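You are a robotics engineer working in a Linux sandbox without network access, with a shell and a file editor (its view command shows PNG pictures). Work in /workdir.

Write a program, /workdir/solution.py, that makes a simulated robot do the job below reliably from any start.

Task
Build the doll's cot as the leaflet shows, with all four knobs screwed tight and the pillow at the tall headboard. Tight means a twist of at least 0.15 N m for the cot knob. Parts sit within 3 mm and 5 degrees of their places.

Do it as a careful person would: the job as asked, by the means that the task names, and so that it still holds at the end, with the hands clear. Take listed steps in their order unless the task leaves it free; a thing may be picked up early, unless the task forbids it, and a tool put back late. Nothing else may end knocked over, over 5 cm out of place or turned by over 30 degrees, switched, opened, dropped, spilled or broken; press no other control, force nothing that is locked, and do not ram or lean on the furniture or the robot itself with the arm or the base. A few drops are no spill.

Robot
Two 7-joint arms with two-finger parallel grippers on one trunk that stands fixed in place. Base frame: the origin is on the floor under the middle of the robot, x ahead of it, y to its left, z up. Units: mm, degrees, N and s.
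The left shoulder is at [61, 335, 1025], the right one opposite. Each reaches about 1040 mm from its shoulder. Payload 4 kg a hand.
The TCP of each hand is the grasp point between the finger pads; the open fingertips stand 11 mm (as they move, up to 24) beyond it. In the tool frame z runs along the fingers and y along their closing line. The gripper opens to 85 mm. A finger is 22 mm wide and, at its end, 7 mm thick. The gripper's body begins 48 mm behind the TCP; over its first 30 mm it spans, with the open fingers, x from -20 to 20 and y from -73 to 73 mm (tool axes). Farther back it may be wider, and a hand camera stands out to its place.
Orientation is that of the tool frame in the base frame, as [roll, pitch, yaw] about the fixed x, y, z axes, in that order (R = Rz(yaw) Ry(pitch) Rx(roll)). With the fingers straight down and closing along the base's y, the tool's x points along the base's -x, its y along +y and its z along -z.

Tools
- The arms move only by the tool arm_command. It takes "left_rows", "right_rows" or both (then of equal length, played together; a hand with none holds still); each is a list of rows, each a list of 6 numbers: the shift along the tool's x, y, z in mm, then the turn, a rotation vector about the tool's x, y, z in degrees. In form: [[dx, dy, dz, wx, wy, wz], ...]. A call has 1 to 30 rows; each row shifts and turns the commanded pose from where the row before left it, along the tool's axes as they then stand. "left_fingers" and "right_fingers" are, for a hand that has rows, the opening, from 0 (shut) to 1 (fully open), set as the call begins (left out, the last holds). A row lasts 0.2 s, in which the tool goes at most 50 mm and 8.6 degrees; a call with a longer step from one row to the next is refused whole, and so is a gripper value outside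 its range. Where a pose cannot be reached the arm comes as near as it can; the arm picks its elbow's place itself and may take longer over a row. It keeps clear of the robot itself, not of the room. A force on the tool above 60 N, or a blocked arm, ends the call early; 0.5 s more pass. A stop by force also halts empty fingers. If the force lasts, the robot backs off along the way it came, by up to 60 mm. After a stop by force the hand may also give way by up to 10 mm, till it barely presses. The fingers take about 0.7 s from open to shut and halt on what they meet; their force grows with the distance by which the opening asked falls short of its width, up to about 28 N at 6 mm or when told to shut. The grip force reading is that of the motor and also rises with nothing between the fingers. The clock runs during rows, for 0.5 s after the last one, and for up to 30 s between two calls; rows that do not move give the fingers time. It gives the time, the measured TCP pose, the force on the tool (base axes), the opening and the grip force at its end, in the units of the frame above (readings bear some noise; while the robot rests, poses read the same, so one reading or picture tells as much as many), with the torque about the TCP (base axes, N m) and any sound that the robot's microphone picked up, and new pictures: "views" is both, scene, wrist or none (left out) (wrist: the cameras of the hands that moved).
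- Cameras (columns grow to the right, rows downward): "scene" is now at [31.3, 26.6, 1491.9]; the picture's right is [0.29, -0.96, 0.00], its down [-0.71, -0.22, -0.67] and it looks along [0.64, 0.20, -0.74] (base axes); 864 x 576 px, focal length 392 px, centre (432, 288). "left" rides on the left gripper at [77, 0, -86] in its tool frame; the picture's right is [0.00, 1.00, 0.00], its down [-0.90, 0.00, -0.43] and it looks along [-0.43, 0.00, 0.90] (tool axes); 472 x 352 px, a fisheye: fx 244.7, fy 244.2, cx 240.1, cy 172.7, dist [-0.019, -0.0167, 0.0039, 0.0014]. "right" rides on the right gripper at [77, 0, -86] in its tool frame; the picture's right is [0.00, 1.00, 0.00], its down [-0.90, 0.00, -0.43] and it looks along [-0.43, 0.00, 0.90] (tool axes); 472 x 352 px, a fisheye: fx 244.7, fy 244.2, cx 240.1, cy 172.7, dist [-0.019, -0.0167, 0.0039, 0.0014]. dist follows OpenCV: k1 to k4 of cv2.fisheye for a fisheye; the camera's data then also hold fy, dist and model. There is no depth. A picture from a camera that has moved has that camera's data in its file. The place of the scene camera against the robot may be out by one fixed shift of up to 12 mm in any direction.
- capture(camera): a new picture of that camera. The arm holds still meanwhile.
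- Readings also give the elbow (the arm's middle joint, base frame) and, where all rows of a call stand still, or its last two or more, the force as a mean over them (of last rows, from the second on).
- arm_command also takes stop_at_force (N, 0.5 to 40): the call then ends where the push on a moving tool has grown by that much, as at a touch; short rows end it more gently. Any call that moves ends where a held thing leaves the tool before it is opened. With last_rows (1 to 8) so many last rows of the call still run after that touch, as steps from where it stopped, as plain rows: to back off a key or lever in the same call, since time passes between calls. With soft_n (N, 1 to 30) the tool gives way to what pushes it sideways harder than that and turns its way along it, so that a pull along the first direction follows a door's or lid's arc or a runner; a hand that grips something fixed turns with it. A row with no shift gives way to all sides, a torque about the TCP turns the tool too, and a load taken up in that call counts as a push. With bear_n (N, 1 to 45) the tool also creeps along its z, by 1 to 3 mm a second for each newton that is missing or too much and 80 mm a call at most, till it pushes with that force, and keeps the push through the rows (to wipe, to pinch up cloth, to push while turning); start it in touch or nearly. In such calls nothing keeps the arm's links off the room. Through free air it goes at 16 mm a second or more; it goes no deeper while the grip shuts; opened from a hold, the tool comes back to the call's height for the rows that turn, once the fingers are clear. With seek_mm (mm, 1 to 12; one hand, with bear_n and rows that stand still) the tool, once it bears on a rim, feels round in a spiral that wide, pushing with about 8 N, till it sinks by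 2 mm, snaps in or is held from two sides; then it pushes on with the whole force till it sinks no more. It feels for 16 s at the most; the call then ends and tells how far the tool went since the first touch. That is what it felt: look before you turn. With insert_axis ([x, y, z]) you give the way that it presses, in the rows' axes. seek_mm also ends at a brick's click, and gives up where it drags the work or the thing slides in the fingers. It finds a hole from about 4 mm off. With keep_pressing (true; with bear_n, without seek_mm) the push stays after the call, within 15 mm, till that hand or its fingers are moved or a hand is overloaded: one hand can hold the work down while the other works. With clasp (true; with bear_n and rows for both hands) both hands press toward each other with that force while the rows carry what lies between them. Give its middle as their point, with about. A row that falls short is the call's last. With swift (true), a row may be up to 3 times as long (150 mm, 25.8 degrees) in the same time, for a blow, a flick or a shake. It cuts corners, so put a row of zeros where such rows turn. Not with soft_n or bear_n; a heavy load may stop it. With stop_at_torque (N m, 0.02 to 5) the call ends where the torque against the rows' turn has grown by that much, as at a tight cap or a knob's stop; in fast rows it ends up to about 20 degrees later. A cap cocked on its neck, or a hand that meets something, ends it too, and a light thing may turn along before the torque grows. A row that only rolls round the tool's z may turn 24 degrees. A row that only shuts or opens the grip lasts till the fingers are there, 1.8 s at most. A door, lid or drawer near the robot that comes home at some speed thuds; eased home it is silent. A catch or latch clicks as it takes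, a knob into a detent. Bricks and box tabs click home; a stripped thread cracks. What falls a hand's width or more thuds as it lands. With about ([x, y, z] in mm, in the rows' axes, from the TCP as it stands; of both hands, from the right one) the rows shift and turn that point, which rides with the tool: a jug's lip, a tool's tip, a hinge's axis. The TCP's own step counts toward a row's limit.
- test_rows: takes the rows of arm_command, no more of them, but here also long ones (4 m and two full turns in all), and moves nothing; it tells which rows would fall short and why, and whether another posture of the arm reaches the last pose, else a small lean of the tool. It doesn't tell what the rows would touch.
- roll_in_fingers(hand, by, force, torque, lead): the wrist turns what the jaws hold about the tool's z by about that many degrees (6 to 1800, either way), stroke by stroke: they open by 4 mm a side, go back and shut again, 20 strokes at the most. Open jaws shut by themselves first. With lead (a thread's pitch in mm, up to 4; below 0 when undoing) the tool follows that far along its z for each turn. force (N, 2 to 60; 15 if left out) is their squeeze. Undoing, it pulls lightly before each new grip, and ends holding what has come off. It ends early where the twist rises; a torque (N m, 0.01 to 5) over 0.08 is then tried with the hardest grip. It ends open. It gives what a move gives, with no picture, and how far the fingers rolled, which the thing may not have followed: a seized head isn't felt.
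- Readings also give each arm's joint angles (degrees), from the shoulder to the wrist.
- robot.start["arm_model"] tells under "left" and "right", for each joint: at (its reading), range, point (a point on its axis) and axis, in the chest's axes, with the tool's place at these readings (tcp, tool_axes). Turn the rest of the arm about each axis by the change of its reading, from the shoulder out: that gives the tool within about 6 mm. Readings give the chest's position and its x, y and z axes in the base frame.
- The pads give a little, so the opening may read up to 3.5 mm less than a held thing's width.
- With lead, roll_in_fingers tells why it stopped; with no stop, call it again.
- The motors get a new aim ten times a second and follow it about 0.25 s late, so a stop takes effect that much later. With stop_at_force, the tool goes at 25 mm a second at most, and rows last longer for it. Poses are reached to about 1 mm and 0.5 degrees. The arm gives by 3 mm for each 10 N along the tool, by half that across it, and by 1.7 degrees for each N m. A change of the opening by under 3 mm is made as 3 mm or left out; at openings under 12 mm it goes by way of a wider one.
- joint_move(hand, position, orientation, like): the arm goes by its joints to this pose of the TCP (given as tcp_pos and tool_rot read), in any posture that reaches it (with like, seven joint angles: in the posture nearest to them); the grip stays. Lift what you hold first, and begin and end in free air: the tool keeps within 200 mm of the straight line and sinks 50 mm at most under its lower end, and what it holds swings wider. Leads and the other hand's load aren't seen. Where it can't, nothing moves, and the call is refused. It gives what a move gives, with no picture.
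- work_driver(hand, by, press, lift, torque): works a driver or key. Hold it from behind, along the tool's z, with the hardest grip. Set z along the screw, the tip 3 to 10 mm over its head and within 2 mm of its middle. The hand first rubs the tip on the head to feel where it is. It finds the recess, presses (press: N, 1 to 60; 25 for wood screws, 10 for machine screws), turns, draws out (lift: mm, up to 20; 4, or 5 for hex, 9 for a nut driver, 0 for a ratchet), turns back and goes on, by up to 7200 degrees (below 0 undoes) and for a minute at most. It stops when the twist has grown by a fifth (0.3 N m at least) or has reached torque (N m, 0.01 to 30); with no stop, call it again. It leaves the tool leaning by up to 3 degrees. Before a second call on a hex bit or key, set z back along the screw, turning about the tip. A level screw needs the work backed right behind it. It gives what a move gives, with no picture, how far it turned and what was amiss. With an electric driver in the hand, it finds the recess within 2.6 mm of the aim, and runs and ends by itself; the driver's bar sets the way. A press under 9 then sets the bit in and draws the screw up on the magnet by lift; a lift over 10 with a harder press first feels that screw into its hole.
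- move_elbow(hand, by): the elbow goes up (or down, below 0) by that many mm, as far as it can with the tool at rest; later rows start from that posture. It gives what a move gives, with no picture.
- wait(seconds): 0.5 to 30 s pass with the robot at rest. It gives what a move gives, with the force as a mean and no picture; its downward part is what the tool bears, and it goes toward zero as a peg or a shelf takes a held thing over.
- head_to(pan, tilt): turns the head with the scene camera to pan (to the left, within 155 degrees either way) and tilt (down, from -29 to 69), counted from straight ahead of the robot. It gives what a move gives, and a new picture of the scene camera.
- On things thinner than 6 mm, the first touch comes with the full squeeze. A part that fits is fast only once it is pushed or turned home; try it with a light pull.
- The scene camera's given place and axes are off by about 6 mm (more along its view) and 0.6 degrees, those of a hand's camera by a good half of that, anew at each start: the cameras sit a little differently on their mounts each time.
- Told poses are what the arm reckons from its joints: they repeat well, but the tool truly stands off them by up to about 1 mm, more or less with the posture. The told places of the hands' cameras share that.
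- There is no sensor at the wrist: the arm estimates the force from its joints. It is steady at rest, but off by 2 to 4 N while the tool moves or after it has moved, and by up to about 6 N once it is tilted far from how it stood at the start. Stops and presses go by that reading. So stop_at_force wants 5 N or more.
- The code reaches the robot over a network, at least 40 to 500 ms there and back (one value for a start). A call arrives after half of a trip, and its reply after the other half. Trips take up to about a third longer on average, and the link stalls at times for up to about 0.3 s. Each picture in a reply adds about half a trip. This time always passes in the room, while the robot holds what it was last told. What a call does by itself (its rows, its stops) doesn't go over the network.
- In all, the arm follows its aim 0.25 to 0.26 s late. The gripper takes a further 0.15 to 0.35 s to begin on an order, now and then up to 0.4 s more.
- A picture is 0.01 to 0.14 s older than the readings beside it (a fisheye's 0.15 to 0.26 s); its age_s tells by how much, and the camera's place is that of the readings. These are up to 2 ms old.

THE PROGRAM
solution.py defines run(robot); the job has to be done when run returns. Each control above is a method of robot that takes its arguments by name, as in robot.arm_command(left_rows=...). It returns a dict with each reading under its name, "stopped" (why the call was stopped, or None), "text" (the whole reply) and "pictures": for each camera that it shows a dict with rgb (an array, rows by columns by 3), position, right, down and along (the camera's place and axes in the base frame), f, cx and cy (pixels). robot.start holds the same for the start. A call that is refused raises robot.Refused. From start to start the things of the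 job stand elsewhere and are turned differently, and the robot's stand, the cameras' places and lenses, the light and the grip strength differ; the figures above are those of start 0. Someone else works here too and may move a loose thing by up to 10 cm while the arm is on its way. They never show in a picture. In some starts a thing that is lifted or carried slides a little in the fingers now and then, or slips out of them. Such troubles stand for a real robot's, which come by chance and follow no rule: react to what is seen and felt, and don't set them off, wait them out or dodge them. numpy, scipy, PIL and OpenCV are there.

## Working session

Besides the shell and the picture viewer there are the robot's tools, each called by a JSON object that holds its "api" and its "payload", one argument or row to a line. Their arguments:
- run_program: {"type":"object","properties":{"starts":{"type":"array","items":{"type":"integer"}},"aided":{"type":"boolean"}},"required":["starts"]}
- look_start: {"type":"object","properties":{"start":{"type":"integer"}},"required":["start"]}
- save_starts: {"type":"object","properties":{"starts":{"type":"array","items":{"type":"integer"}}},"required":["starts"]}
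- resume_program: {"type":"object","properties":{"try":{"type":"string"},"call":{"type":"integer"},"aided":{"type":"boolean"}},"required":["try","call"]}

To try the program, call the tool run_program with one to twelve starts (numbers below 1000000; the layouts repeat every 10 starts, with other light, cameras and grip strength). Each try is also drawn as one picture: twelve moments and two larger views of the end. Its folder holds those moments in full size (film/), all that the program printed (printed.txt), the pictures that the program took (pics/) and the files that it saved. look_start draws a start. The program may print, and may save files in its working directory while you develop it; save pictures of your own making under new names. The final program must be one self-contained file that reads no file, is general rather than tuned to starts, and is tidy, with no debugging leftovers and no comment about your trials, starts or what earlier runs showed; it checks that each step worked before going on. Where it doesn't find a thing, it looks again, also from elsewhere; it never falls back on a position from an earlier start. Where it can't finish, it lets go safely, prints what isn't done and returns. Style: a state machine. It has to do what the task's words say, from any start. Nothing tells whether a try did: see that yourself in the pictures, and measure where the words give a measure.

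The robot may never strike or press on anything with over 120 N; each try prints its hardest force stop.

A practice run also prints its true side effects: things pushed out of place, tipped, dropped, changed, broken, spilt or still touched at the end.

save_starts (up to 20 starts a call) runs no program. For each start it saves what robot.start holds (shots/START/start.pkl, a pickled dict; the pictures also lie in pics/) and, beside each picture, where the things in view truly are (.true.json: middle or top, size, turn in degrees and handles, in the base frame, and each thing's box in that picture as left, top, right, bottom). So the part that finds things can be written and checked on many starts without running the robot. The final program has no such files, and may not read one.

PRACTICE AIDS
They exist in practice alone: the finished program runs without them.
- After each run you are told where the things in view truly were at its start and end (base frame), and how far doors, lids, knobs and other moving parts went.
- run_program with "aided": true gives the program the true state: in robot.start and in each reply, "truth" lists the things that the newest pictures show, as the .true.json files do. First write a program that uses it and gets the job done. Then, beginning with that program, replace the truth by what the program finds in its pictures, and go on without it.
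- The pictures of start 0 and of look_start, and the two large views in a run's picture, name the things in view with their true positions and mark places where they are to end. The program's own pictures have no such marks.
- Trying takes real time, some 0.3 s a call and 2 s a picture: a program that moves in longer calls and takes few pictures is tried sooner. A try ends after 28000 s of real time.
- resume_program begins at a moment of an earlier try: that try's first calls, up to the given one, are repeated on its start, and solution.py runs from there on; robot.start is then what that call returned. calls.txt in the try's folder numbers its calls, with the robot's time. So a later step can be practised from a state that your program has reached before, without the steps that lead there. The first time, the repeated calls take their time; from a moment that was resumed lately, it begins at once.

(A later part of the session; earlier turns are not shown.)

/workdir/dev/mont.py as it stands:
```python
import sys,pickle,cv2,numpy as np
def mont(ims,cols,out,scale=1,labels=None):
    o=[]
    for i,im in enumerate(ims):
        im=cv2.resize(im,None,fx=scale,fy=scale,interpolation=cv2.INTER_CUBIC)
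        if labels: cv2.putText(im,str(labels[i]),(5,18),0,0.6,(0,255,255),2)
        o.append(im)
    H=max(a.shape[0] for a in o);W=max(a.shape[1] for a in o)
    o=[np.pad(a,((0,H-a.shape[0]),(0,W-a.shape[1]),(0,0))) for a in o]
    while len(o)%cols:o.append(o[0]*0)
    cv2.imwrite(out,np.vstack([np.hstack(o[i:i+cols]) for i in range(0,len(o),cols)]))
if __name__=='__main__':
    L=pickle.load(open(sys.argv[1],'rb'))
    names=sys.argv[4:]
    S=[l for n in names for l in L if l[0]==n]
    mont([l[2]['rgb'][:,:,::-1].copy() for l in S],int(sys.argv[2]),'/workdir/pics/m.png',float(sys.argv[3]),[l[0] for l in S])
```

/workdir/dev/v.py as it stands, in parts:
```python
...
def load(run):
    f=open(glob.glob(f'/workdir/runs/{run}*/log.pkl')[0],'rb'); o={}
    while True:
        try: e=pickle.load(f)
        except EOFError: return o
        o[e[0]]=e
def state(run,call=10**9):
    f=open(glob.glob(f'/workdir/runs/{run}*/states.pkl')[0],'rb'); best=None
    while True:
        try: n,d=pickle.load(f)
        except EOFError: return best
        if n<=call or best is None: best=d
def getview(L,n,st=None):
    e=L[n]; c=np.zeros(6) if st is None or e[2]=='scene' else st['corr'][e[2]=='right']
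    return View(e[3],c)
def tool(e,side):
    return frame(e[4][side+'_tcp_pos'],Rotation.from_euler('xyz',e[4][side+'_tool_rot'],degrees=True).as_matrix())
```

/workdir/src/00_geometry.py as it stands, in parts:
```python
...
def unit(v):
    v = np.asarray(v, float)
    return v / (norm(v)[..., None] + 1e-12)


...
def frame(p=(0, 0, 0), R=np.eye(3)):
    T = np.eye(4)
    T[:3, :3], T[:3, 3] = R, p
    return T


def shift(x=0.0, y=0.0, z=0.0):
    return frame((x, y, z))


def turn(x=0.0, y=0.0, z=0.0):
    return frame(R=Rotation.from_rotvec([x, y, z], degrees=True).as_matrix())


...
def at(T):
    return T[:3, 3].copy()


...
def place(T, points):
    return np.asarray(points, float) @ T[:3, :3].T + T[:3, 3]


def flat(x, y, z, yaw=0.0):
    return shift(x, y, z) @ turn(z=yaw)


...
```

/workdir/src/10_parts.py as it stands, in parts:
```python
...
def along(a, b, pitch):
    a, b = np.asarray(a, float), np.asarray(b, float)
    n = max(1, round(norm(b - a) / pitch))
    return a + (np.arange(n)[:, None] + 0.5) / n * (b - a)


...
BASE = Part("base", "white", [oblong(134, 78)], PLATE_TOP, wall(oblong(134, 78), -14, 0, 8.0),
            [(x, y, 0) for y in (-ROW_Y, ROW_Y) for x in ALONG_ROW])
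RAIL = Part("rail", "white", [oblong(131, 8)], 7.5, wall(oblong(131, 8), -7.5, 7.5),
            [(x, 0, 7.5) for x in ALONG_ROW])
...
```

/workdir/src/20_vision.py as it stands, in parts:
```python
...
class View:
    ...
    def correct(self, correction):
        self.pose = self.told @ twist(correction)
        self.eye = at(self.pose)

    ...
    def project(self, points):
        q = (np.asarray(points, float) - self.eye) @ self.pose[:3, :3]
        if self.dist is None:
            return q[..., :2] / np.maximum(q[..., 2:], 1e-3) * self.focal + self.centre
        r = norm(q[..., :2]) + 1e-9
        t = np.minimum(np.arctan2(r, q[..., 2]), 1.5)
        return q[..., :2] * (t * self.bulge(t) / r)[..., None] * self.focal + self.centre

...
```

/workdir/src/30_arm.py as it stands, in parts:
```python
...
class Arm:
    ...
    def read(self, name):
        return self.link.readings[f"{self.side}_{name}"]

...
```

{"api": "run_program", "payload": {
  "starts": [10,11,12,13,14,15,16,17,18,19],
  "aided": true
}}

```text
start 10: the program ran to its end; ended at 69 s after 27 calls; force stops 0; side effects: none; picture: runs/009_start10/film.png
truly, at the start (base frame, mm): cot base middle [803.0, 255.0, 764.0], turned -98.0 degrees; cot headboard middle [749.0, 549.0, 748.0], turned -168.0 degrees; cot footboard middle [829.0, -23.0, 748.0], turned -147.0 degrees; cot spindle middle [580.0, 565.0, 798.0], turned -90.0 degrees; cot spindle middle [580.0, 525.0, 798.0], turned -90.0 degrees; cot spindle middle [580.0, 485.0, 798.0], turned -90.0 degrees; cot spindle middle [580.0, 445.0, 798.0], turned -90.0 degrees; cot spindle middle [620.0, 565.0, 798.0], turned -90.0 degrees; cot spindle middle [620.0, 525.0, 798.0], turned -90.0 degrees; cot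 spindle middle [620.0, 485.0, 798.0], turned -90.0 degrees; cot spindle middle [620.0, 445.0, 798.0], turned -90.0 degrees; cot rail middle [555.0, 241.0, 747.0], turned -78.0 degrees; cot rail middle [632.0, 232.0, 747.0], turned 95.0 degrees; cot pillow middle [641.0, -93.0, 751.0], turned -64.0 degrees; cot knob middle [538.0, 73.0, 754.0], turned 165.0 degrees; cot knob middle [556.0, -6.0, 754.0], turned -109.0 degrees
truly, at the end (base frame, mm): cot base middle [803.0, 255.0, 764.0], turned -98.0 degrees; cot headboard middle [749.0, 549.0, 748.0], turned -168.0 degrees; cot footboard middle [829.0, -23.0, 748.0], turned -147.0 degrees; cot spindle middle [580.0, 565.0, 798.0], turned -90.0 degrees; cot spindle middle [580.0, 525.0, 798.0], turned -90.0 degrees; cot spindle middle [580.0, 485.0, 798.0], turned -90.0 degrees; cot spindle middle [580.0, 445.0, 798.0], turned -90.0 degrees; cot spindle middle [620.0, 565.0, 798.0], turned -90.0 degrees; cot spindle middle [620.0, 525.0, 798.0], turned -90.0 degrees; cot spindle middle [620.0, 485.0, 798.0], turned -90.0 degrees; cot spindle middle [620.0, 445.0, 798.0], turned -90.0 degrees; cot rail middle [555.0, 241.0, 747.0], turned -78.0 degrees; cot rail middle [632.0, 232.0, 747.0], turned 95.0 degrees; cot pillow middle [641.0, -93.0, 751.0], turned -64.0 degrees; cot knob middle [538.0, 73.0, 754.0], turned 165.0 degrees; cot knob middle [556.0, -6.0, 754.0], turned -109.0 degrees
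[27 68.8] calib [ -0.56   1.13   2.21  -0.04   0.87  -1.44  -0.39   0.42   0.83  -0.17   0.5   -0.92 738.63] [20, 23, 23, 17, 17, 19, 24, 18, 13] 0.17144194572274785 [802.66 257.46  83.37 554.31 238.24 103.22 631.98 231.3   96.41]

start 11: the program ran to its end; ended at 65 s after 27 calls; force stops 0; side effects: none; picture: runs/009_start11/film.png
truly, at the start (base frame, mm): cot base middle [735.0, 249.0, 764.0], turned -91.0 degrees; cot headboard middle [775.0, 521.0, 748.0], turned -176.0 degrees; cot footboard middle [764.0, -11.0, 748.0], turned 153.0 degrees; cot spindle middle [580.0, 565.0, 798.0], turned -90.0 degrees; cot spindle middle [580.0, 525.0, 798.0], turned -90.0 degrees; cot spindle middle [580.0, 485.0, 798.0], turned -90.0 degrees; cot spindle middle [580.0, 445.0, 798.0], turned -90.0 degrees; cot spindle middle [620.0, 565.0, 798.0], turned -90.0 degrees; cot spindle middle [620.0, 525.0, 798.0], turned -90.0 degrees; cot spindle middle [620.0, 485.0, 798.0], turned -90.0 degrees; cot spindle middle [620.0, 445.0, 798.0], turned -90.0 degrees; cot rail middle [575.0, 248.0, 747.0], turned -91.0 degrees; cot rail middle [616.0, 248.0, 747.0], turned -93.0 degrees; cot pillow middle [601.0, -153.0, 751.0], turned 114.0 degrees; cot knob middle [598.0, -7.0, 754.0], turned -113.0 degrees; cot knob middle [535.0, 69.0, 754.0], turned -106.0 degrees
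truly, at the end (base frame, mm): cot base middle [735.0, 249.0, 764.0], turned -91.0 degrees; cot headboard middle [775.0, 521.0, 748.0], turned -176.0 degrees; cot footboard middle [764.0, -11.0, 748.0], turned 153.0 degrees; cot spindle middle [580.0, 565.0, 798.0], turned -90.0 degrees; cot spindle middle [580.0, 525.0, 798.0], turned -90.0 degrees; cot spindle middle [580.0, 485.0, 798.0], turned -90.0 degrees; cot spindle middle [580.0, 445.0, 798.0], turned -90.0 degrees; cot spindle middle [620.0, 565.0, 798.0], turned -90.0 degrees; cot spindle middle [620.0, 525.0, 798.0], turned -90.0 degrees; cot spindle middle [620.0, 485.0, 798.0], turned -90.0 degrees; cot spindle middle [620.0, 445.0, 798.0], turned -90.0 degrees; cot rail middle [575.0, 248.0, 747.0], turned -91.0 degrees; cot rail middle [616.0, 248.0, 747.0], turned -93.0 degrees; cot pillow middle [601.0, -153.0, 751.0], turned 114.0 degrees; cot knob middle [598.0, -7.0, 754.0], turned -113.0 degrees; cot knob middle [535.0, 69.0, 754.0], turned -106.0 degrees
[27 64.9] calib [  0.47   1.11   0.55   0.14  -0.15  -0.61   2.22   0.44  -3.55  -0.42  -0.23  -0.37 738.17] [24, 23, 24, 18, 19, 24, 19, 19, 17] 0.2787542363183064 [736.06 249.04  89.62 616.6  247.8   87.   575.08 246.73  89.53]

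start 12: the program ran to its end; ended at 71 s after 27 calls; force stops 0; side effects: none; picture: runs/009_start12/film.png
truly, at the start (base frame, mm): cot base middle [734.0, 256.0, 764.0], turned -94.0 degrees; cot headboard middle [771.0, 552.0, 748.0], turned -174.0 degrees; cot footboard middle [893.0, -17.0, 748.0], turned -147.0 degrees; cot spindle middle [580.0, 565.0, 798.0], turned -90.0 degrees; cot spindle middle [580.0, 525.0, 798.0], turned -90.0 degrees; cot spindle middle [580.0, 485.0, 798.0], turned -90.0 degrees; cot spindle middle [580.0, 445.0, 798.0], turned -90.0 degrees; cot spindle middle [620.0, 565.0, 798.0], turned -90.0 degrees; cot spindle middle [620.0, 525.0, 798.0], turned -90.0 degrees; cot spindle middle [620.0, 485.0, 798.0], turned -90.0 degrees; cot spindle middle [620.0, 445.0, 798.0], turned -90.0 degrees; cot rail middle [564.0, 210.0, 747.0], turned -98.0 degrees; cot rail middle [620.0, 250.0, 747.0], turned -90.0 degrees; cot pillow middle [650.0, -159.0, 751.0], turned 13.0 degrees; cot knob middle [635.0, -49.0, 754.0], turned -161.0 degrees; cot knob middle [580.0, 0.0, 754.0], turned -7.0 degrees
truly, at the end (base frame, mm): cot base middle [734.0, 256.0, 764.0], turned -94.0 degrees; cot headboard middle [771.0, 552.0, 748.0], turned -174.0 degrees; cot footboard middle [893.0, -17.0, 748.0], turned -147.0 degrees; cot spindle middle [580.0, 565.0, 798.0], turned -90.0 degrees; cot spindle middle [580.0, 525.0, 798.0], turned -90.0 degrees; cot spindle middle [580.0, 485.0, 798.0], turned -90.0 degrees; cot spindle middle [580.0, 445.0, 798.0], turned -90.0 degrees; cot spindle middle [620.0, 565.0, 798.0], turned -90.0 degrees; cot spindle middle [620.0, 525.0, 798.0], turned -90.0 degrees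; cot spindle middle [620.0, 485.0, 798.0], turned -90.0 degrees; cot spindle middle [620.0, 445.0, 798.0], turned -90.0 degrees; cot rail middle [564.0, 210.0, 747.0], turned -98.0 degrees; cot rail middle [620.0, 250.0, 747.0], turned -90.0 degrees; cot pillow middle [650.0, -159.0, 751.0], turned 13.0 degrees; cot knob middle [635.0, -49.0, 754.0], turned -161.0 degrees; cot knob middle [580.0, 0.0, 754.0], turned -7.0 degrees
[27 70.8] calib [ -0.6    2.71   4.02   0.33   0.21  -1.08   3.1    4.07  -7.65   0.12   0.91  -0.82 742.12] [24, 23, 23, 16, 19, 22, 20, 19, 18] 0.26220886755748474 [731.51 255.99  86.82 561.53 207.7   82.4  617.46 248.5   90.74]

start 13: the program ran to its end; ended at 66 s after 27 calls; force stops 0; side effects: none; picture: runs/009_start13/film.png
truly, at the start (base frame, mm): cot base middle [780.0, 239.0, 764.0], turned 2.0 degrees; cot headboard middle [816.0, 544.0, 748.0], turned -172.0 degrees; cot footboard middle [803.0, 3.0, 748.0], turned -152.0 degrees; cot spindle middle [580.0, 565.0, 798.0], turned -90.0 degrees; cot spindle middle [580.0, 525.0, 798.0], turned -90.0 degrees; cot spindle middle [580.0, 485.0, 798.0], turned -90.0 degrees; cot spindle middle [580.0, 445.0, 798.0], turned -90.0 degrees; cot spindle middle [620.0, 565.0, 798.0], turned -90.0 degrees; cot spindle middle [620.0, 525.0, 798.0], turned -90.0 degrees; cot spindle middle [620.0, 485.0, 798.0], turned -90.0 degrees; cot spindle middle [620.0, 445.0, 798.0], turned -90.0 degrees; cot rail middle [545.0, 230.0, 747.0], turned -82.0 degrees; cot rail middle [609.0, 260.0, 747.0], turned -87.0 degrees; cot pillow middle [588.0, -109.0, 751.0], turned -98.0 degrees; cot knob middle [686.0, 117.0, 754.0], turned 94.0 degrees; cot knob middle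 [569.0, 38.0, 754.0], turned 47.0 degrees
truly, at the end (base frame, mm): cot base middle [780.0, 239.0, 764.0], turned 2.0 degrees; cot headboard middle [816.0, 544.0, 748.0], turned -172.0 degrees; cot footboard middle [803.0, 3.0, 748.0], turned -152.0 degrees; cot spindle middle [580.0, 565.0, 798.0], turned -90.0 degrees; cot spindle middle [580.0, 525.0, 798.0], turned -90.0 degrees; cot spindle middle [580.0, 485.0, 798.0], turned -90.0 degrees; cot spindle middle [580.0, 445.0, 798.0], turned -90.0 degrees; cot spindle middle [620.0, 565.0, 798.0], turned -90.0 degrees; cot spindle middle [620.0, 525.0, 798.0], turned -90.0 degrees; cot spindle middle [620.0, 485.0, 798.0], turned -90.0 degrees; cot spindle middle [620.0, 445.0, 798.0], turned -90.0 degrees; cot rail middle [545.0, 230.0, 747.0], turned -82.0 degrees; cot rail middle [609.0, 260.0, 747.0], turned -87.0 degrees; cot pillow middle [588.0, -109.0, 751.0], turned -98.0 degrees; cot knob middle [686.0, 117.0, 754.0], turned 94.0 degrees; cot knob middle [569.0, 38.0, 754.0], turned 47.0 degrees
[27 65.6] calib [ -2.32  -3.79  -8.98  -0.41   0.06  -0.2   -3.87  -0.75   3.99  -0.32   0.15  -0.35 740.81] [20, 23, 24, 22, 21, 21, 23, 21, 19] 0.19119128569988675 [779.79 239.2    2.44 608.53 259.16  93.44 544.49 228.83  98.06]

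start 14: the program ran to its end; ended at 77 s after 27 calls; force stops 0; side effects: none; picture: runs/009_start14/film.png
truly, at the start (base frame, mm): cot base middle [762.0, 248.0, 764.0], turned 72.0 degrees; cot headboard middle [780.0, 531.0, 748.0], turned 176.0 degrees; cot footboard middle [830.0, -10.0, 748.0], turned -178.0 degrees; cot spindle middle [580.0, 565.0, 798.0], turned -90.0 degrees; cot spindle middle [580.0, 525.0, 798.0], turned -90.0 degrees; cot spindle middle [580.0, 485.0, 798.0], turned -90.0 degrees; cot spindle middle [580.0, 445.0, 798.0], turned -90.0 degrees; cot spindle middle [620.0, 565.0, 798.0], turned -90.0 degrees; cot spindle middle [620.0, 525.0, 798.0], turned -90.0 degrees; cot spindle middle [620.0, 485.0, 798.0], turned -90.0 degrees; cot spindle middle [620.0, 445.0, 798.0], turned -90.0 degrees; cot rail middle [554.0, 271.0, 747.0], turned -78.0 degrees; cot rail middle [620.0, 250.0, 747.0], turned -90.0 degrees; cot pillow middle [574.0, -70.0, 751.0], turned 100.0 degrees; cot knob middle [565.0, 71.0, 754.0], turned -98.0 degrees; cot knob middle [614.0, 37.0, 754.0], turned -172.0 degrees
truly, at the end (base frame, mm): cot base middle [762.0, 248.0, 764.0], turned 72.0 degrees; cot headboard middle [780.0, 531.0, 748.0], turned 176.0 degrees; cot footboard middle [830.0, -10.0, 748.0], turned -178.0 degrees; cot spindle middle [580.0, 565.0, 798.0], turned -90.0 degrees; cot spindle middle [580.0, 525.0, 798.0], turned -90.0 degrees; cot spindle middle [580.0, 485.0, 798.0], turned -90.0 degrees; cot spindle middle [580.0, 445.0, 798.0], turned -90.0 degrees; cot spindle middle [620.0, 565.0, 798.0], turned -90.0 degrees; cot spindle middle [620.0, 525.0, 798.0], turned -90.0 degrees; cot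 spindle middle [620.0, 485.0, 798.0], turned -90.0 degrees; cot spindle middle [620.0, 445.0, 798.0], turned -90.0 degrees; cot rail middle [554.0, 271.0, 747.0], turned -78.0 degrees; cot rail middle [620.0, 250.0, 747.0], turned -90.0 degrees; cot pillow middle [574.0, -70.0, 751.0], turned 100.0 degrees; cot knob middle [565.0, 71.0, 754.0], turned -98.0 degrees; cot knob middle [614.0, 37.0, 754.0], turned -172.0 degrees
[27 76.7] calib [ -0.76  -0.13  -5.47   0.08  -0.14   0.37   3.8   -0.38  -2.32  -0.28   0.27   0.15 741.29] [22, 22, 24, 17, 19, 24, 24, 22, 20] 0.19203693419600223 [761.79 247.99  71.9  619.76 250.16  89.89 553.86 271.71 102.31]

start 15: the program ran to its end; ended at 73 s after 27 calls; force stops 0; side effects: none; picture: runs/009_start15/film.png
truly, at the start (base frame, mm): cot base middle [776.0, 226.0, 764.0], turned -87.0 degrees; cot headboard middle [776.0, 521.0, 748.0], turned 159.0 degrees; cot footboard middle [737.0, -38.0, 748.0], turned -161.0 degrees; cot spindle middle [580.0, 565.0, 798.0], turned -90.0 degrees; cot spindle middle [580.0, 525.0, 798.0], turned -90.0 degrees; cot spindle middle [580.0, 485.0, 798.0], turned -90.0 degrees; cot spindle middle [580.0, 445.0, 798.0], turned -90.0 degrees; cot spindle middle [620.0, 565.0, 798.0], turned -90.0 degrees; cot spindle middle [620.0, 525.0, 798.0], turned -90.0 degrees; cot spindle middle [620.0, 485.0, 798.0], turned -90.0 degrees; cot spindle middle [620.0, 445.0, 798.0], turned -90.0 degrees; cot rail middle [531.0, 296.0, 747.0], turned -91.0 degrees; cot rail middle [651.0, 307.0, 747.0], turned -92.0 degrees; cot pillow middle [585.0, -81.0, 751.0], turned 114.0 degrees; cot knob middle [566.0, 80.0, 754.0], turned -162.0 degrees; cot knob middle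 [543.0, 4.0, 754.0], turned 177.0 degrees
truly, at the end (base frame, mm): cot base middle [776.0, 226.0, 764.0], turned -87.0 degrees; cot headboard middle [776.0, 521.0, 748.0], turned 159.0 degrees; cot footboard middle [737.0, -38.0, 748.0], turned -161.0 degrees; cot spindle middle [580.0, 565.0, 798.0], turned -90.0 degrees; cot spindle middle [580.0, 525.0, 798.0], turned -90.0 degrees; cot spindle middle [580.0, 485.0, 798.0], turned -90.0 degrees; cot spindle middle [580.0, 445.0, 798.0], turned -90.0 degrees; cot spindle middle [620.0, 565.0, 798.0], turned -90.0 degrees; cot spindle middle [620.0, 525.0, 798.0], turned -90.0 degrees; cot spindle middle [620.0, 485.0, 798.0], turned -90.0 degrees; cot spindle middle [620.0, 445.0, 798.0], turned -90.0 degrees; cot rail middle [531.0, 296.0, 747.0], turned -91.0 degrees; cot rail middle [651.0, 307.0, 747.0], turned -92.0 degrees; cot pillow middle [585.0, -81.0, 751.0], turned 114.0 degrees; cot knob middle [566.0, 80.0, 754.0], turned -162.0 degrees; cot knob middle [543.0, 4.0, 754.0], turned 177.0 degrees
[27 72.6] calib [  2.27   1.25   6.42  -0.1    0.06   0.2    2.22   0.46   0.19  -0.08   0.14   0.56 740.09] [20, 21, 22, 18, 18, 21, 22, 18, 14] 0.09079486963749162 [774.74 224.56  92.88 650.67 306.33  87.88 530.23 296.31  88.49]

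start 16: the program ran to its end; ended at 66 s after 27 calls; force stops 0; side effects: none; picture: runs/009_start16/film.png
truly, at the start (base frame, mm): cot base middle [779.0, 288.0, 764.0], turned 2.0 degrees; cot headboard middle [736.0, 549.0, 748.0], turned 168.0 degrees; cot footboard middle [809.0, -13.0, 748.0], turned -162.0 degrees; cot spindle middle [580.0, 565.0, 798.0], turned -90.0 degrees; cot spindle middle [580.0, 525.0, 798.0], turned -90.0 degrees; cot spindle middle [580.0, 485.0, 798.0], turned -90.0 degrees; cot spindle middle [580.0, 445.0, 798.0], turned -90.0 degrees; cot spindle middle [620.0, 565.0, 798.0], turned -90.0 degrees; cot spindle middle [620.0, 525.0, 798.0], turned -90.0 degrees; cot spindle middle [620.0, 485.0, 798.0], turned -90.0 degrees; cot spindle middle [620.0, 445.0, 798.0], turned -90.0 degrees; cot rail middle [533.0, 266.0, 747.0], turned -91.0 degrees; cot rail middle [599.0, 286.0, 747.0], turned -82.0 degrees; cot pillow middle [644.0, -87.0, 751.0], turned -179.0 degrees; cot knob middle [616.0, 0.0, 754.0], turned -24.0 degrees; cot knob middle [542.0, 34.0, 754.0], turned -62.0 degrees
truly, at the end (base frame, mm): cot base middle [779.0, 288.0, 764.0], turned 2.0 degrees; cot headboard middle [736.0, 549.0, 748.0], turned 168.0 degrees; cot footboard middle [809.0, -13.0, 748.0], turned -162.0 degrees; cot spindle middle [580.0, 565.0, 798.0], turned -90.0 degrees; cot spindle middle [580.0, 525.0, 798.0], turned -90.0 degrees; cot spindle middle [580.0, 485.0, 798.0], turned -90.0 degrees; cot spindle middle [580.0, 445.0, 798.0], turned -90.0 degrees; cot spindle middle [620.0, 565.0, 798.0], turned -90.0 degrees; cot spindle middle [620.0, 525.0, 798.0], turned -90.0 degrees; cot spindle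 middle [620.0, 485.0, 798.0], turned -90.0 degrees; cot spindle middle [620.0, 445.0, 798.0], turned -90.0 degrees; cot rail middle [533.0, 266.0, 747.0], turned -91.0 degrees; cot rail middle [599.0, 286.0, 747.0], turned -82.0 degrees; cot pillow middle [644.0, -87.0, 751.0], turned -179.0 degrees; cot knob middle [616.0, 0.0, 754.0], turned -24.0 degrees; cot knob middle [542.0, 34.0, 754.0], turned -62.0 degrees
[27 65.9] calib [ -1.84  -3.23   5.43  -0.08   0.04   0.33   0.55  -3.25  -2.35  -0.79  -0.23   0.26 738.01] [20, 24, 24, 20, 21, 21, 19, 21, 18] 0.3212664878776934 [780.68 288.52   1.83 600.42 286.68  97.34 533.77 267.38  88.44]

start 17: the program ran to its end; ended at 66 s after 27 calls; force stops 0; side effects: none; picture: runs/009_start17/film.png
truly, at the start (base frame, mm): cot base middle [807.0, 230.0, 764.0], turned 98.0 degrees; cot headboard middle [752.0, 539.0, 748.0], turned -165.0 degrees; cot footboard middle [823.0, -25.0, 748.0], turned -154.0 degrees; cot spindle middle [580.0, 565.0, 798.0], turned -90.0 degrees; cot spindle middle [580.0, 525.0, 798.0], turned -90.0 degrees; cot spindle middle [580.0, 485.0, 798.0], turned -90.0 degrees; cot spindle middle [580.0, 445.0, 798.0], turned -90.0 degrees; cot spindle middle [620.0, 565.0, 798.0], turned -90.0 degrees; cot spindle middle [620.0, 525.0, 798.0], turned -90.0 degrees; cot spindle middle [620.0, 485.0, 798.0], turned -90.0 degrees; cot spindle middle [620.0, 445.0, 798.0], turned -90.0 degrees; cot rail middle [535.0, 215.0, 747.0], turned -89.0 degrees; cot rail middle [577.0, 261.0, 747.0], turned -93.0 degrees; cot pillow middle [652.0, -94.0, 751.0], turned 44.0 degrees; cot knob middle [643.0, 18.0, 754.0], turned -72.0 degrees; cot knob middle [572.0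, -35.0, 754.0], turned -175.0 degrees
truly, at the end (base frame, mm): cot base middle [807.0, 230.0, 764.0], turned 98.0 degrees; cot headboard middle [752.0, 539.0, 748.0], turned -165.0 degrees; cot footboard middle [823.0, -25.0, 748.0], turned -154.0 degrees; cot spindle middle [580.0, 565.0, 798.0], turned -90.0 degrees; cot spindle middle [580.0, 525.0, 798.0], turned -90.0 degrees; cot spindle middle [580.0, 485.0, 798.0], turned -90.0 degrees; cot spindle middle [580.0, 445.0, 798.0], turned -90.0 degrees; cot spindle middle [620.0, 565.0, 798.0], turned -90.0 degrees; cot spindle middle [620.0, 525.0, 798.0], turned -90.0 degrees; cot spindle middle [620.0, 485.0, 798.0], turned -90.0 degrees; cot spindle middle [620.0, 445.0, 798.0], turned -90.0 degrees; cot rail middle [535.0, 215.0, 747.0], turned -89.0 degrees; cot rail middle [577.0, 261.0, 747.0], turned -93.0 degrees; cot pillow middle [652.0, -94.0, 751.0], turned 44.0 degrees; cot knob middle [643.0, 18.0, 754.0], turned -72.0 degrees; cot knob middle [572.0, -35.0, 754.0], turned -175.0 degrees
[27 65.9] calib [ -0.98  -2.91  -2.77  -0.12   0.1   -0.42   2.25  -5.32   2.86  -0.15   0.22  -0.4  739.34] [18, 23, 24, 15, 18, 20, 19, 19, 13] 0.18503509385553232 [807.62 231.72  98.1  535.71 213.93  91.22 577.7  260.06  87.09]

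start 18: the program ran to its end; ended at 70 s after 27 calls; force stops 0; side effects: none; picture: runs/009_start18/film.png
truly, at the start (base frame, mm): cot base middle [789.0, 234.0, 764.0], turned 0.0 degrees; cot headboard middle [765.0, 527.0, 748.0], turned -150.0 degrees; cot footboard middle [818.0, 42.0, 748.0], turned -159.0 degrees; cot spindle middle [580.0, 565.0, 798.0], turned -90.0 degrees; cot spindle middle [580.0, 525.0, 798.0], turned -90.0 degrees; cot spindle middle [580.0, 485.0, 798.0], turned -90.0 degrees; cot spindle middle [580.0, 445.0, 798.0], turned -90.0 degrees; cot spindle middle [620.0, 565.0, 798.0], turned -90.0 degrees; cot spindle middle [620.0, 525.0, 798.0], turned -90.0 degrees; cot spindle middle [620.0, 485.0, 798.0], turned -90.0 degrees; cot spindle middle [620.0, 445.0, 798.0], turned -90.0 degrees; cot rail middle [563.0, 265.0, 747.0], turned 95.0 degrees; cot rail middle [609.0, 224.0, 747.0], turned -91.0 degrees; cot pillow middle [600.0, -58.0, 751.0], turned -93.0 degrees; cot knob middle [589.0, 0.0, 754.0], turned -66.0 degrees; cot knob middle [650.0, 121.0, 754.0], turned 167.0 degrees
truly, at the end (base frame, mm): cot base middle [789.0, 234.0, 764.0], turned 0.0 degrees; cot headboard middle [765.0, 527.0, 748.0], turned -150.0 degrees; cot footboard middle [818.0, 42.0, 748.0], turned -159.0 degrees; cot spindle middle [580.0, 565.0, 798.0], turned -90.0 degrees; cot spindle middle [580.0, 525.0, 798.0], turned -90.0 degrees; cot spindle middle [580.0, 485.0, 798.0], turned -90.0 degrees; cot spindle middle [580.0, 445.0, 798.0], turned -90.0 degrees; cot spindle middle [620.0, 565.0, 798.0], turned -90.0 degrees; cot spindle middle [620.0, 525.0, 798.0], turned -90.0 degrees; cot spindle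 middle [620.0, 485.0, 798.0], turned -90.0 degrees; cot spindle middle [620.0, 445.0, 798.0], turned -90.0 degrees; cot rail middle [563.0, 265.0, 747.0], turned 95.0 degrees; cot rail middle [609.0, 224.0, 747.0], turned -91.0 degrees; cot pillow middle [600.0, -58.0, 751.0], turned -93.0 degrees; cot knob middle [589.0, 0.0, 754.0], turned -66.0 degrees; cot knob middle [650.0, 121.0, 754.0], turned 167.0 degrees
[27 70.3] calib [ -0.15  -1.71   1.89   0.03  -0.18   0.49   0.92   0.27   4.46  -0.21  -0.05   0.77 737.74] [20, 23, 24, 14, 21, 21, 23, 20, 17] 0.2823524545933793 [789.82 233.79  -0.12 609.51 225.18  88.08 563.67 265.95  94.09]

start 19: the program ran to its end; ended at 64 s after 27 calls; force stops 0; side effects: none; picture: runs/009_start19/film.png
truly, at the start (base frame, mm): cot base middle [739.0, 268.0, 764.0], turned -89.0 degrees; cot headboard middle [811.0, 508.0, 748.0], turned -171.0 degrees; cot footboard middle [826.0, -28.0, 748.0], turned -177.0 degrees; cot spindle middle [580.0, 565.0, 798.0], turned -90.0 degrees; cot spindle middle [580.0, 525.0, 798.0], turned -90.0 degrees; cot spindle middle [580.0, 485.0, 798.0], turned -90.0 degrees; cot spindle middle [580.0, 445.0, 798.0], turned -90.0 degrees; cot spindle middle [620.0, 565.0, 798.0], turned -90.0 degrees; cot spindle middle [620.0, 525.0, 798.0], turned -90.0 degrees; cot spindle middle [620.0, 485.0, 798.0], turned -90.0 degrees; cot spindle middle [620.0, 445.0, 798.0], turned -90.0 degrees; cot rail middle [550.0, 258.0, 747.0], turned -81.0 degrees; cot rail middle [632.0, 143.0, 747.0], turned -90.0 degrees; cot pillow middle [564.0, -94.0, 751.0], turned 42.0 degrees; cot knob middle [550.0, 63.0, 754.0], turned -166.0 degrees; cot knob middle [689.0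, -53.0, 754.0], turned -93.0 degrees
truly, at the end (base frame, mm): cot base middle [739.0, 268.0, 764.0], turned -89.0 degrees; cot headboard middle [811.0, 508.0, 748.0], turned -171.0 degrees; cot footboard middle [826.0, -28.0, 748.0], turned -177.0 degrees; cot spindle middle [580.0, 565.0, 798.0], turned -90.0 degrees; cot spindle middle [580.0, 525.0, 798.0], turned -90.0 degrees; cot spindle middle [580.0, 485.0, 798.0], turned -90.0 degrees; cot spindle middle [580.0, 445.0, 798.0], turned -90.0 degrees; cot spindle middle [620.0, 565.0, 798.0], turned -90.0 degrees; cot spindle middle [620.0, 525.0, 798.0], turned -90.0 degrees; cot spindle middle [620.0, 485.0, 798.0], turned -90.0 degrees; cot spindle middle [620.0, 445.0, 798.0], turned -90.0 degrees; cot rail middle [550.0, 258.0, 747.0], turned -81.0 degrees; cot rail middle [632.0, 143.0, 747.0], turned -90.0 degrees; cot pillow middle [564.0, -94.0, 751.0], turned 42.0 degrees; cot knob middle [550.0, 63.0, 754.0], turned -166.0 degrees; cot knob middle [689.0, -53.0, 754.0], turned -93.0 degrees
[27 64.3] calib [ -0.05  -3.81  -8.29  -0.39   0.11   0.05  -0.38   0.54  -4.6   -0.32  -0.45   0.53 740.29] [24, 22, 21, 17, 19, 24, 24, 22, 17] 0.1809017847834724 [738.63 267.23  90.88 549.64 259.44  98.34 630.63 143.12  89.32]
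```

```bash
cd /workdir; ls runs; tail -qn3 runs/0*_start1?/printed.txt | cut -c1-260
```

```text
002_start0
003_start1
004_start1
005_start1
006_start1
007_start1
008_start1
009_start10
009_start11
009_start12
009_start13
009_start14
009_start15
009_start16
009_start17
009_start18
009_start19
[27 68.8] calib [ -0.56   1.13   2.21  -0.04   0.87  -1.44  -0.39   0.42   0.83  -0.17   0.5   -0.92 738.63] [20, 23, 23, 17, 17, 19, 24, 18, 13] 0.17144194572274785 [802.66 257.46  83.37 554.31 238.24 103.22 631.98 231.3   96.41]
[27 64.9] calib [  0.47   1.11   0.55   0.14  -0.15  -0.61   2.22   0.44  -3.55  -0.42  -0.23  -0.37 738.17] [24, 23, 24, 18, 19, 24, 19, 19, 17] 0.2787542363183064 [736.06 249.04  89.62 616.6  247.8   87.   575.08 246.73  89.53]
[27 70.8] calib [ -0.6    2.71   4.02   0.33   0.21  -1.08   3.1    4.07  -7.65   0.12   0.91  -0.82 742.12] [24, 23, 23, 16, 19, 22, 20, 19, 18] 0.26220886755748474 [731.51 255.99  86.82 561.53 207.7   82.4  617.46 248.5   90.74]
[27 65.6] calib [ -2.32  -3.79  -8.98  -0.41   0.06  -0.2   -3.87  -0.75   3.99  -0.32   0.15  -0.35 740.81] [20, 23, 24, 22, 21, 21, 23, 21, 19] 0.19119128569988675 [779.79 239.2    2.44 608.53 259.16  93.44 544.49 228.83  98.06]
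[27 76.7] calib [ -0.76  -0.13  -5.47   0.08  -0.14   0.37   3.8   -0.38  -2.32  -0.28   0.27   0.15 741.29] [22, 22, 24, 17, 19, 24, 24, 22, 20] 0.19203693419600223 [761.79 247.99  71.9  619.76 250.16  89.89 553.86 271.71 102.31]
[27 72.6] calib [  2.27   1.25   6.42  -0.1    0.06   0.2    2.22   0.46   0.19  -0.08   0.14   0.56 740.09] [20, 21, 22, 18, 18, 21, 22, 18, 14] 0.09079486963749162 [774.74 224.56  92.88 650.67 306.33  87.88 530.23 296.31  88.49]
[27 65.9] calib [ -1.84  -3.23   5.43  -0.08   0.04   0.33   0.55  -3.25  -2.35  -0.79  -0.23   0.26 738.01] [20, 24, 24, 20, 21, 21, 19, 21, 18] 0.3212664878776934 [780.68 288.52   1.83 600.42 286.68  97.34 533.77 267.38  88.44]
[27 65.9] calib [ -0.98  -2.91  -2.77  -0.12   0.1   -0.42   2.25  -5.32   2.86  -0.15   0.22  -0.4  739.34] [18, 23, 24, 15, 18, 20, 19, 19, 13] 0.18503509385553232 [807.62 231.72  98.1  535.71 213.93  91.22 577.7  260.06  87.09]
[27 70.3] calib [ -0.15  -1.71   1.89   0.03  -0.18   0.49   0.92   0.27   4.46  -0.21  -0.05   0.77 737.74] [20, 23, 24, 14, 21, 21, 23, 20, 17] 0.2823524545933793 [789.82 233.79  -0.12 609.51 225.18  88.08 563.67 265.95  94.09]
[27 64.3] calib [ -0.05  -3.81  -8.29  -0.39   0.11   0.05  -0.38   0.54  -4.6   -0.32  -0.45   0.53 740.29] [24, 22, 21, 17, 19, 24, 24, 22, 17] 0.1809017847834724 [738.63 267.23  90.88 549.64 259.44  98.34 630.63 143.12  89.32]
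```

```bash
cd /workdir && cat > dev/t8.py <<'E'
exec(open('/workdir/dev/v.py').read())
from scipy.optimize import least_squares
out={}
for k in range(10,20):
    run=f'009_start{k}'; L=load(run); st=state(run); s0=pickle.load(open(f'shots/{k}/start.pkl','rb'))
    ns=sorted(L)[2:]
    x0=np.array([float(v) for v in open(f'runs/{run}/printed.txt').read().split('[')[-1].strip().strip(']').split()])
    views=[getview(L,n,st) for n in ns]; sides=[L[n][2] for n in ns]
    def jac(side,q):
        m=s0['arm_model'][side]; T=shift(z=1025); J=[]
        for a0,p,ax,a in zip(m['at'],m['point'],m['axis'],q):
            J.append((place(T,p),T[:3,:3]@unit(ax))); T=T@shift(*p)@turn(*unit(ax)*(a-a0))@shift(*-np.array(p))
        return J
    Js=[jac(s,L[n][4][s+'_joint angles']) for n,s in zip(ns,sides)]
    told=[v.told.copy() for v in views]
    parts=[BASE,RAIL,RAIL]
    for mode in (0,1):
        start=np.r_[np.zeros(12),740,x0,np.zeros(14)]
        spread=np.r_[([4,4,8]+[.5]*3)*2,10,[50]*9,[.1 if mode else 1e-4]*14]
        def holes(x):
            for v,s,J,T in zip(views,sides,Js,told):
                d=x[22:29] if s=='left' else x[29:36]
                w=sum(ax*a for (p,ax),a in zip(J,d)); t=sum(np.cross(ax*np.radians(a),at(T)-p) for (p,ax),a in zip(J,d))
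                v.told=frame(at(T)+t,turn(*w)[:3,:3]@T[:3,:3]); v.correct(x[:6] if s=='left' else x[6:12])
            return np.vstack([place(flat(p[0],p[1],x[12]+part.height,p[2]),part.holes) for part,p in zip(parts,x[13:22].reshape(-1,3))])
        x=start.copy(); x[:6],x[6:12]=st['corr']; x[12]=st['table']
        P=holes(x); M=[v.holes(P,2.5) for v in views]
        def miss(x):
            P=holes(x); return np.concatenate([(v.project(P)-sp)[se].ravel()/.2 for v,(se,sp) in zip(views,M)]+[(x-start)/spread])
        x=least_squares(miss,x,loss='soft_l1',x_scale=spread).x
        print(k,mode,x[:13],'%.3f'%(np.median(np.abs(miss(x)[:-36]))*.2),x[13:16] if mode else '', x[22:29] if mode else '')
        out[k,mode]=x
pickle.dump(out,open('dev/cal.pkl','wb'))
E
python dev/t8.py; cat > dev/t9.py <<'E'
exec(open('/workdir/dev/v.py').read())
ims=[]
for k in (10,15):
    run=f'009_start{k}'; L=load(run); st=state(run); n=sorted(L)[1]
    v=getview(L,n,st); T=tool(L[n],'left'); S=5
    im=cv2.resize(np.ascontiguousarray((255*(v.rgb[:,:,::-1]/255.)**.6).astype(np.uint8)),None,fx=S,fy=S,interpolation=cv2.INTER_CUBIC)
    for sg in(-1,1):
        for a,b in (((11,42.5,11),(11,49.5,11)),((11,42.5,11),(-11,42.5,11)),((11,49.5,11),(11,49.5,-10)),((-11,42.5,11),(-11,42.5,-26)),((11,42.5,11),(11,42.5,-26))):
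            for u in v.project(place(T,along(a,b,2)*[1,sg,1])): cv2.circle(im,tuple(int(t) for t in (u+.5)*S-.5),1,(0,0,255),-1)
    ims.append(im[170*S:300*S,70*S:410*S])
mont(ims,1,'pics/m.png')
E
python dev/t9.py
```

```text
10 0 [ -0.65   0.96   2.18  -0.07   0.89  -1.46  -0.33   0.39   0.83  -0.17   0.5   -0.96 738.61] 0.173  
10 1 [  0.63   1.56   1.13  -0.06   0.32  -0.27   0.52   2.25   0.03   0.12  -0.02   0.35 739.84] 0.083 [801.62 254.78  82.04] [-0.2  -0.03 -0.26  0.08 -0.01 -0.01 -0.01]
11 0 [  0.5    1.17   0.44   0.14  -0.16  -0.61   2.09   0.13  -3.87  -0.48  -0.22  -0.36 738.3 ] 0.280  
11 1 [  0.89   1.35  -1.38   0.02  -0.4   -0.1    1.96   2.4   -2.05  -0.02  -0.29   0.22 739.48] 0.084 [734.76 249.62  89.05] [-0.05  0.05  0.    0.04  0.01  0.01 -0.  ]
12 0 [ -0.61   2.67   4.17   0.33   0.22  -1.08   3.05   4.3   -7.47   0.16   0.93  -0.82 741.95] 0.247  
12 1 [ -0.93   2.17   5.52   0.35  -0.01  -0.05   4.91   2.34  -3.9    0.14   0.15   0.28 741.02] 0.082 [732.85 256.84  85.88] [-0.16 -0.08  0.03  0.02  0.04 -0.04  0.  ]
13 0 [ -2.29  -3.87  -8.95  -0.42   0.04  -0.18  -3.87  -0.79   4.03  -0.33   0.15  -0.33 740.78] 0.185  
13 1 [ -1.2   -3.45  -8.51  -0.43  -0.29   0.29  -3.78  -0.19   5.68  -0.12  -0.01   0.2  739.88] 0.113 [779.02 239.11   1.91] [ 0.12 -0.02  0.21  0.17 -0.11 -0.15  0.02]
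14 0 [ -0.77  -0.21  -5.41   0.07  -0.14   0.38   3.9   -0.3   -2.22  -0.26   0.26   0.17 741.22] 0.192  
14 1 [ -0.77  -0.09  -3.83   0.21  -0.08   0.28   3.35  -1.02  -1.2   -0.25   0.31  -0.   738.36] 0.078 [761.04 248.32  72.01] [-0.04  0.04 -0.02  0.12  0.04 -0.02  0.01]
15 0 [  2.26   1.24   6.42  -0.11   0.06   0.21   2.22   0.45   0.19  -0.08   0.13   0.57 740.08] 0.094  
15 1 [  2.15   1.22   6.79  -0.09   0.11   0.12   2.31  -0.03   1.57  -0.04   0.13   0.49 740.04] 0.082 [775.17 225.46  93.  ] [-0.01 -0.04  0.05  0.04  0.02 -0.05  0.01]
16 0 [ -1.82  -3.23   5.32  -0.09   0.03   0.36   0.58  -3.57  -2.6   -0.86  -0.24   0.28 738.08] 0.322  
16 1 [ -1.41  -2.39   4.07  -0.08   0.03   0.12   0.45  -1.71  -0.1   -0.41  -0.12   0.03 738.64] 0.088 [778.68 290.06   2.08] [-0.05  0.07  0.01  0.12 -0.03 -0.04 -0.  ]
17 0 [ -1.02  -2.81  -2.81  -0.11   0.11  -0.43   2.22  -5.49   2.79  -0.18   0.22  -0.42 739.4 ] 0.182  
17 1 [ -0.83  -3.09  -3.08  -0.19  -0.02  -0.12   2.32  -3.4    1.76   0.05   0.18   0.06 739.72] 0.076 [805.75 229.43  97.49] [ 0.23 -0.11  0.07  0.19  0.01 -0.02  0.  ]
18 0 [ -0.08  -1.88   1.8   -0.01  -0.2    0.49   0.84   0.07   4.35  -0.25  -0.04   0.76 737.79] 0.287  
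18 1 [ -0.25  -0.24  -0.59   0.06   0.02  -0.07   1.48   2.17   2.64  -0.05   0.06   0.32 739.86] 0.076 [787.93 232.38   0.3 ] [ 0.11  0.06 -0.15  0.08  0.04 -0.05 -0.  ]
19 0 [ -0.07  -3.8   -8.29  -0.38   0.11   0.05  -0.36   0.53  -4.62  -0.32  -0.46   0.53 740.3 ] 0.182  
19 1 [  0.22  -3.44  -6.57  -0.25   0.2   -0.45  -0.25  -0.93  -2.22  -0.44  -0.36   0.16 737.87] 0.105 [736.93 269.5   91.5 ] [-0.02 -0.09  0.11  0.33 -0.02 -0.15 -0.02]
```

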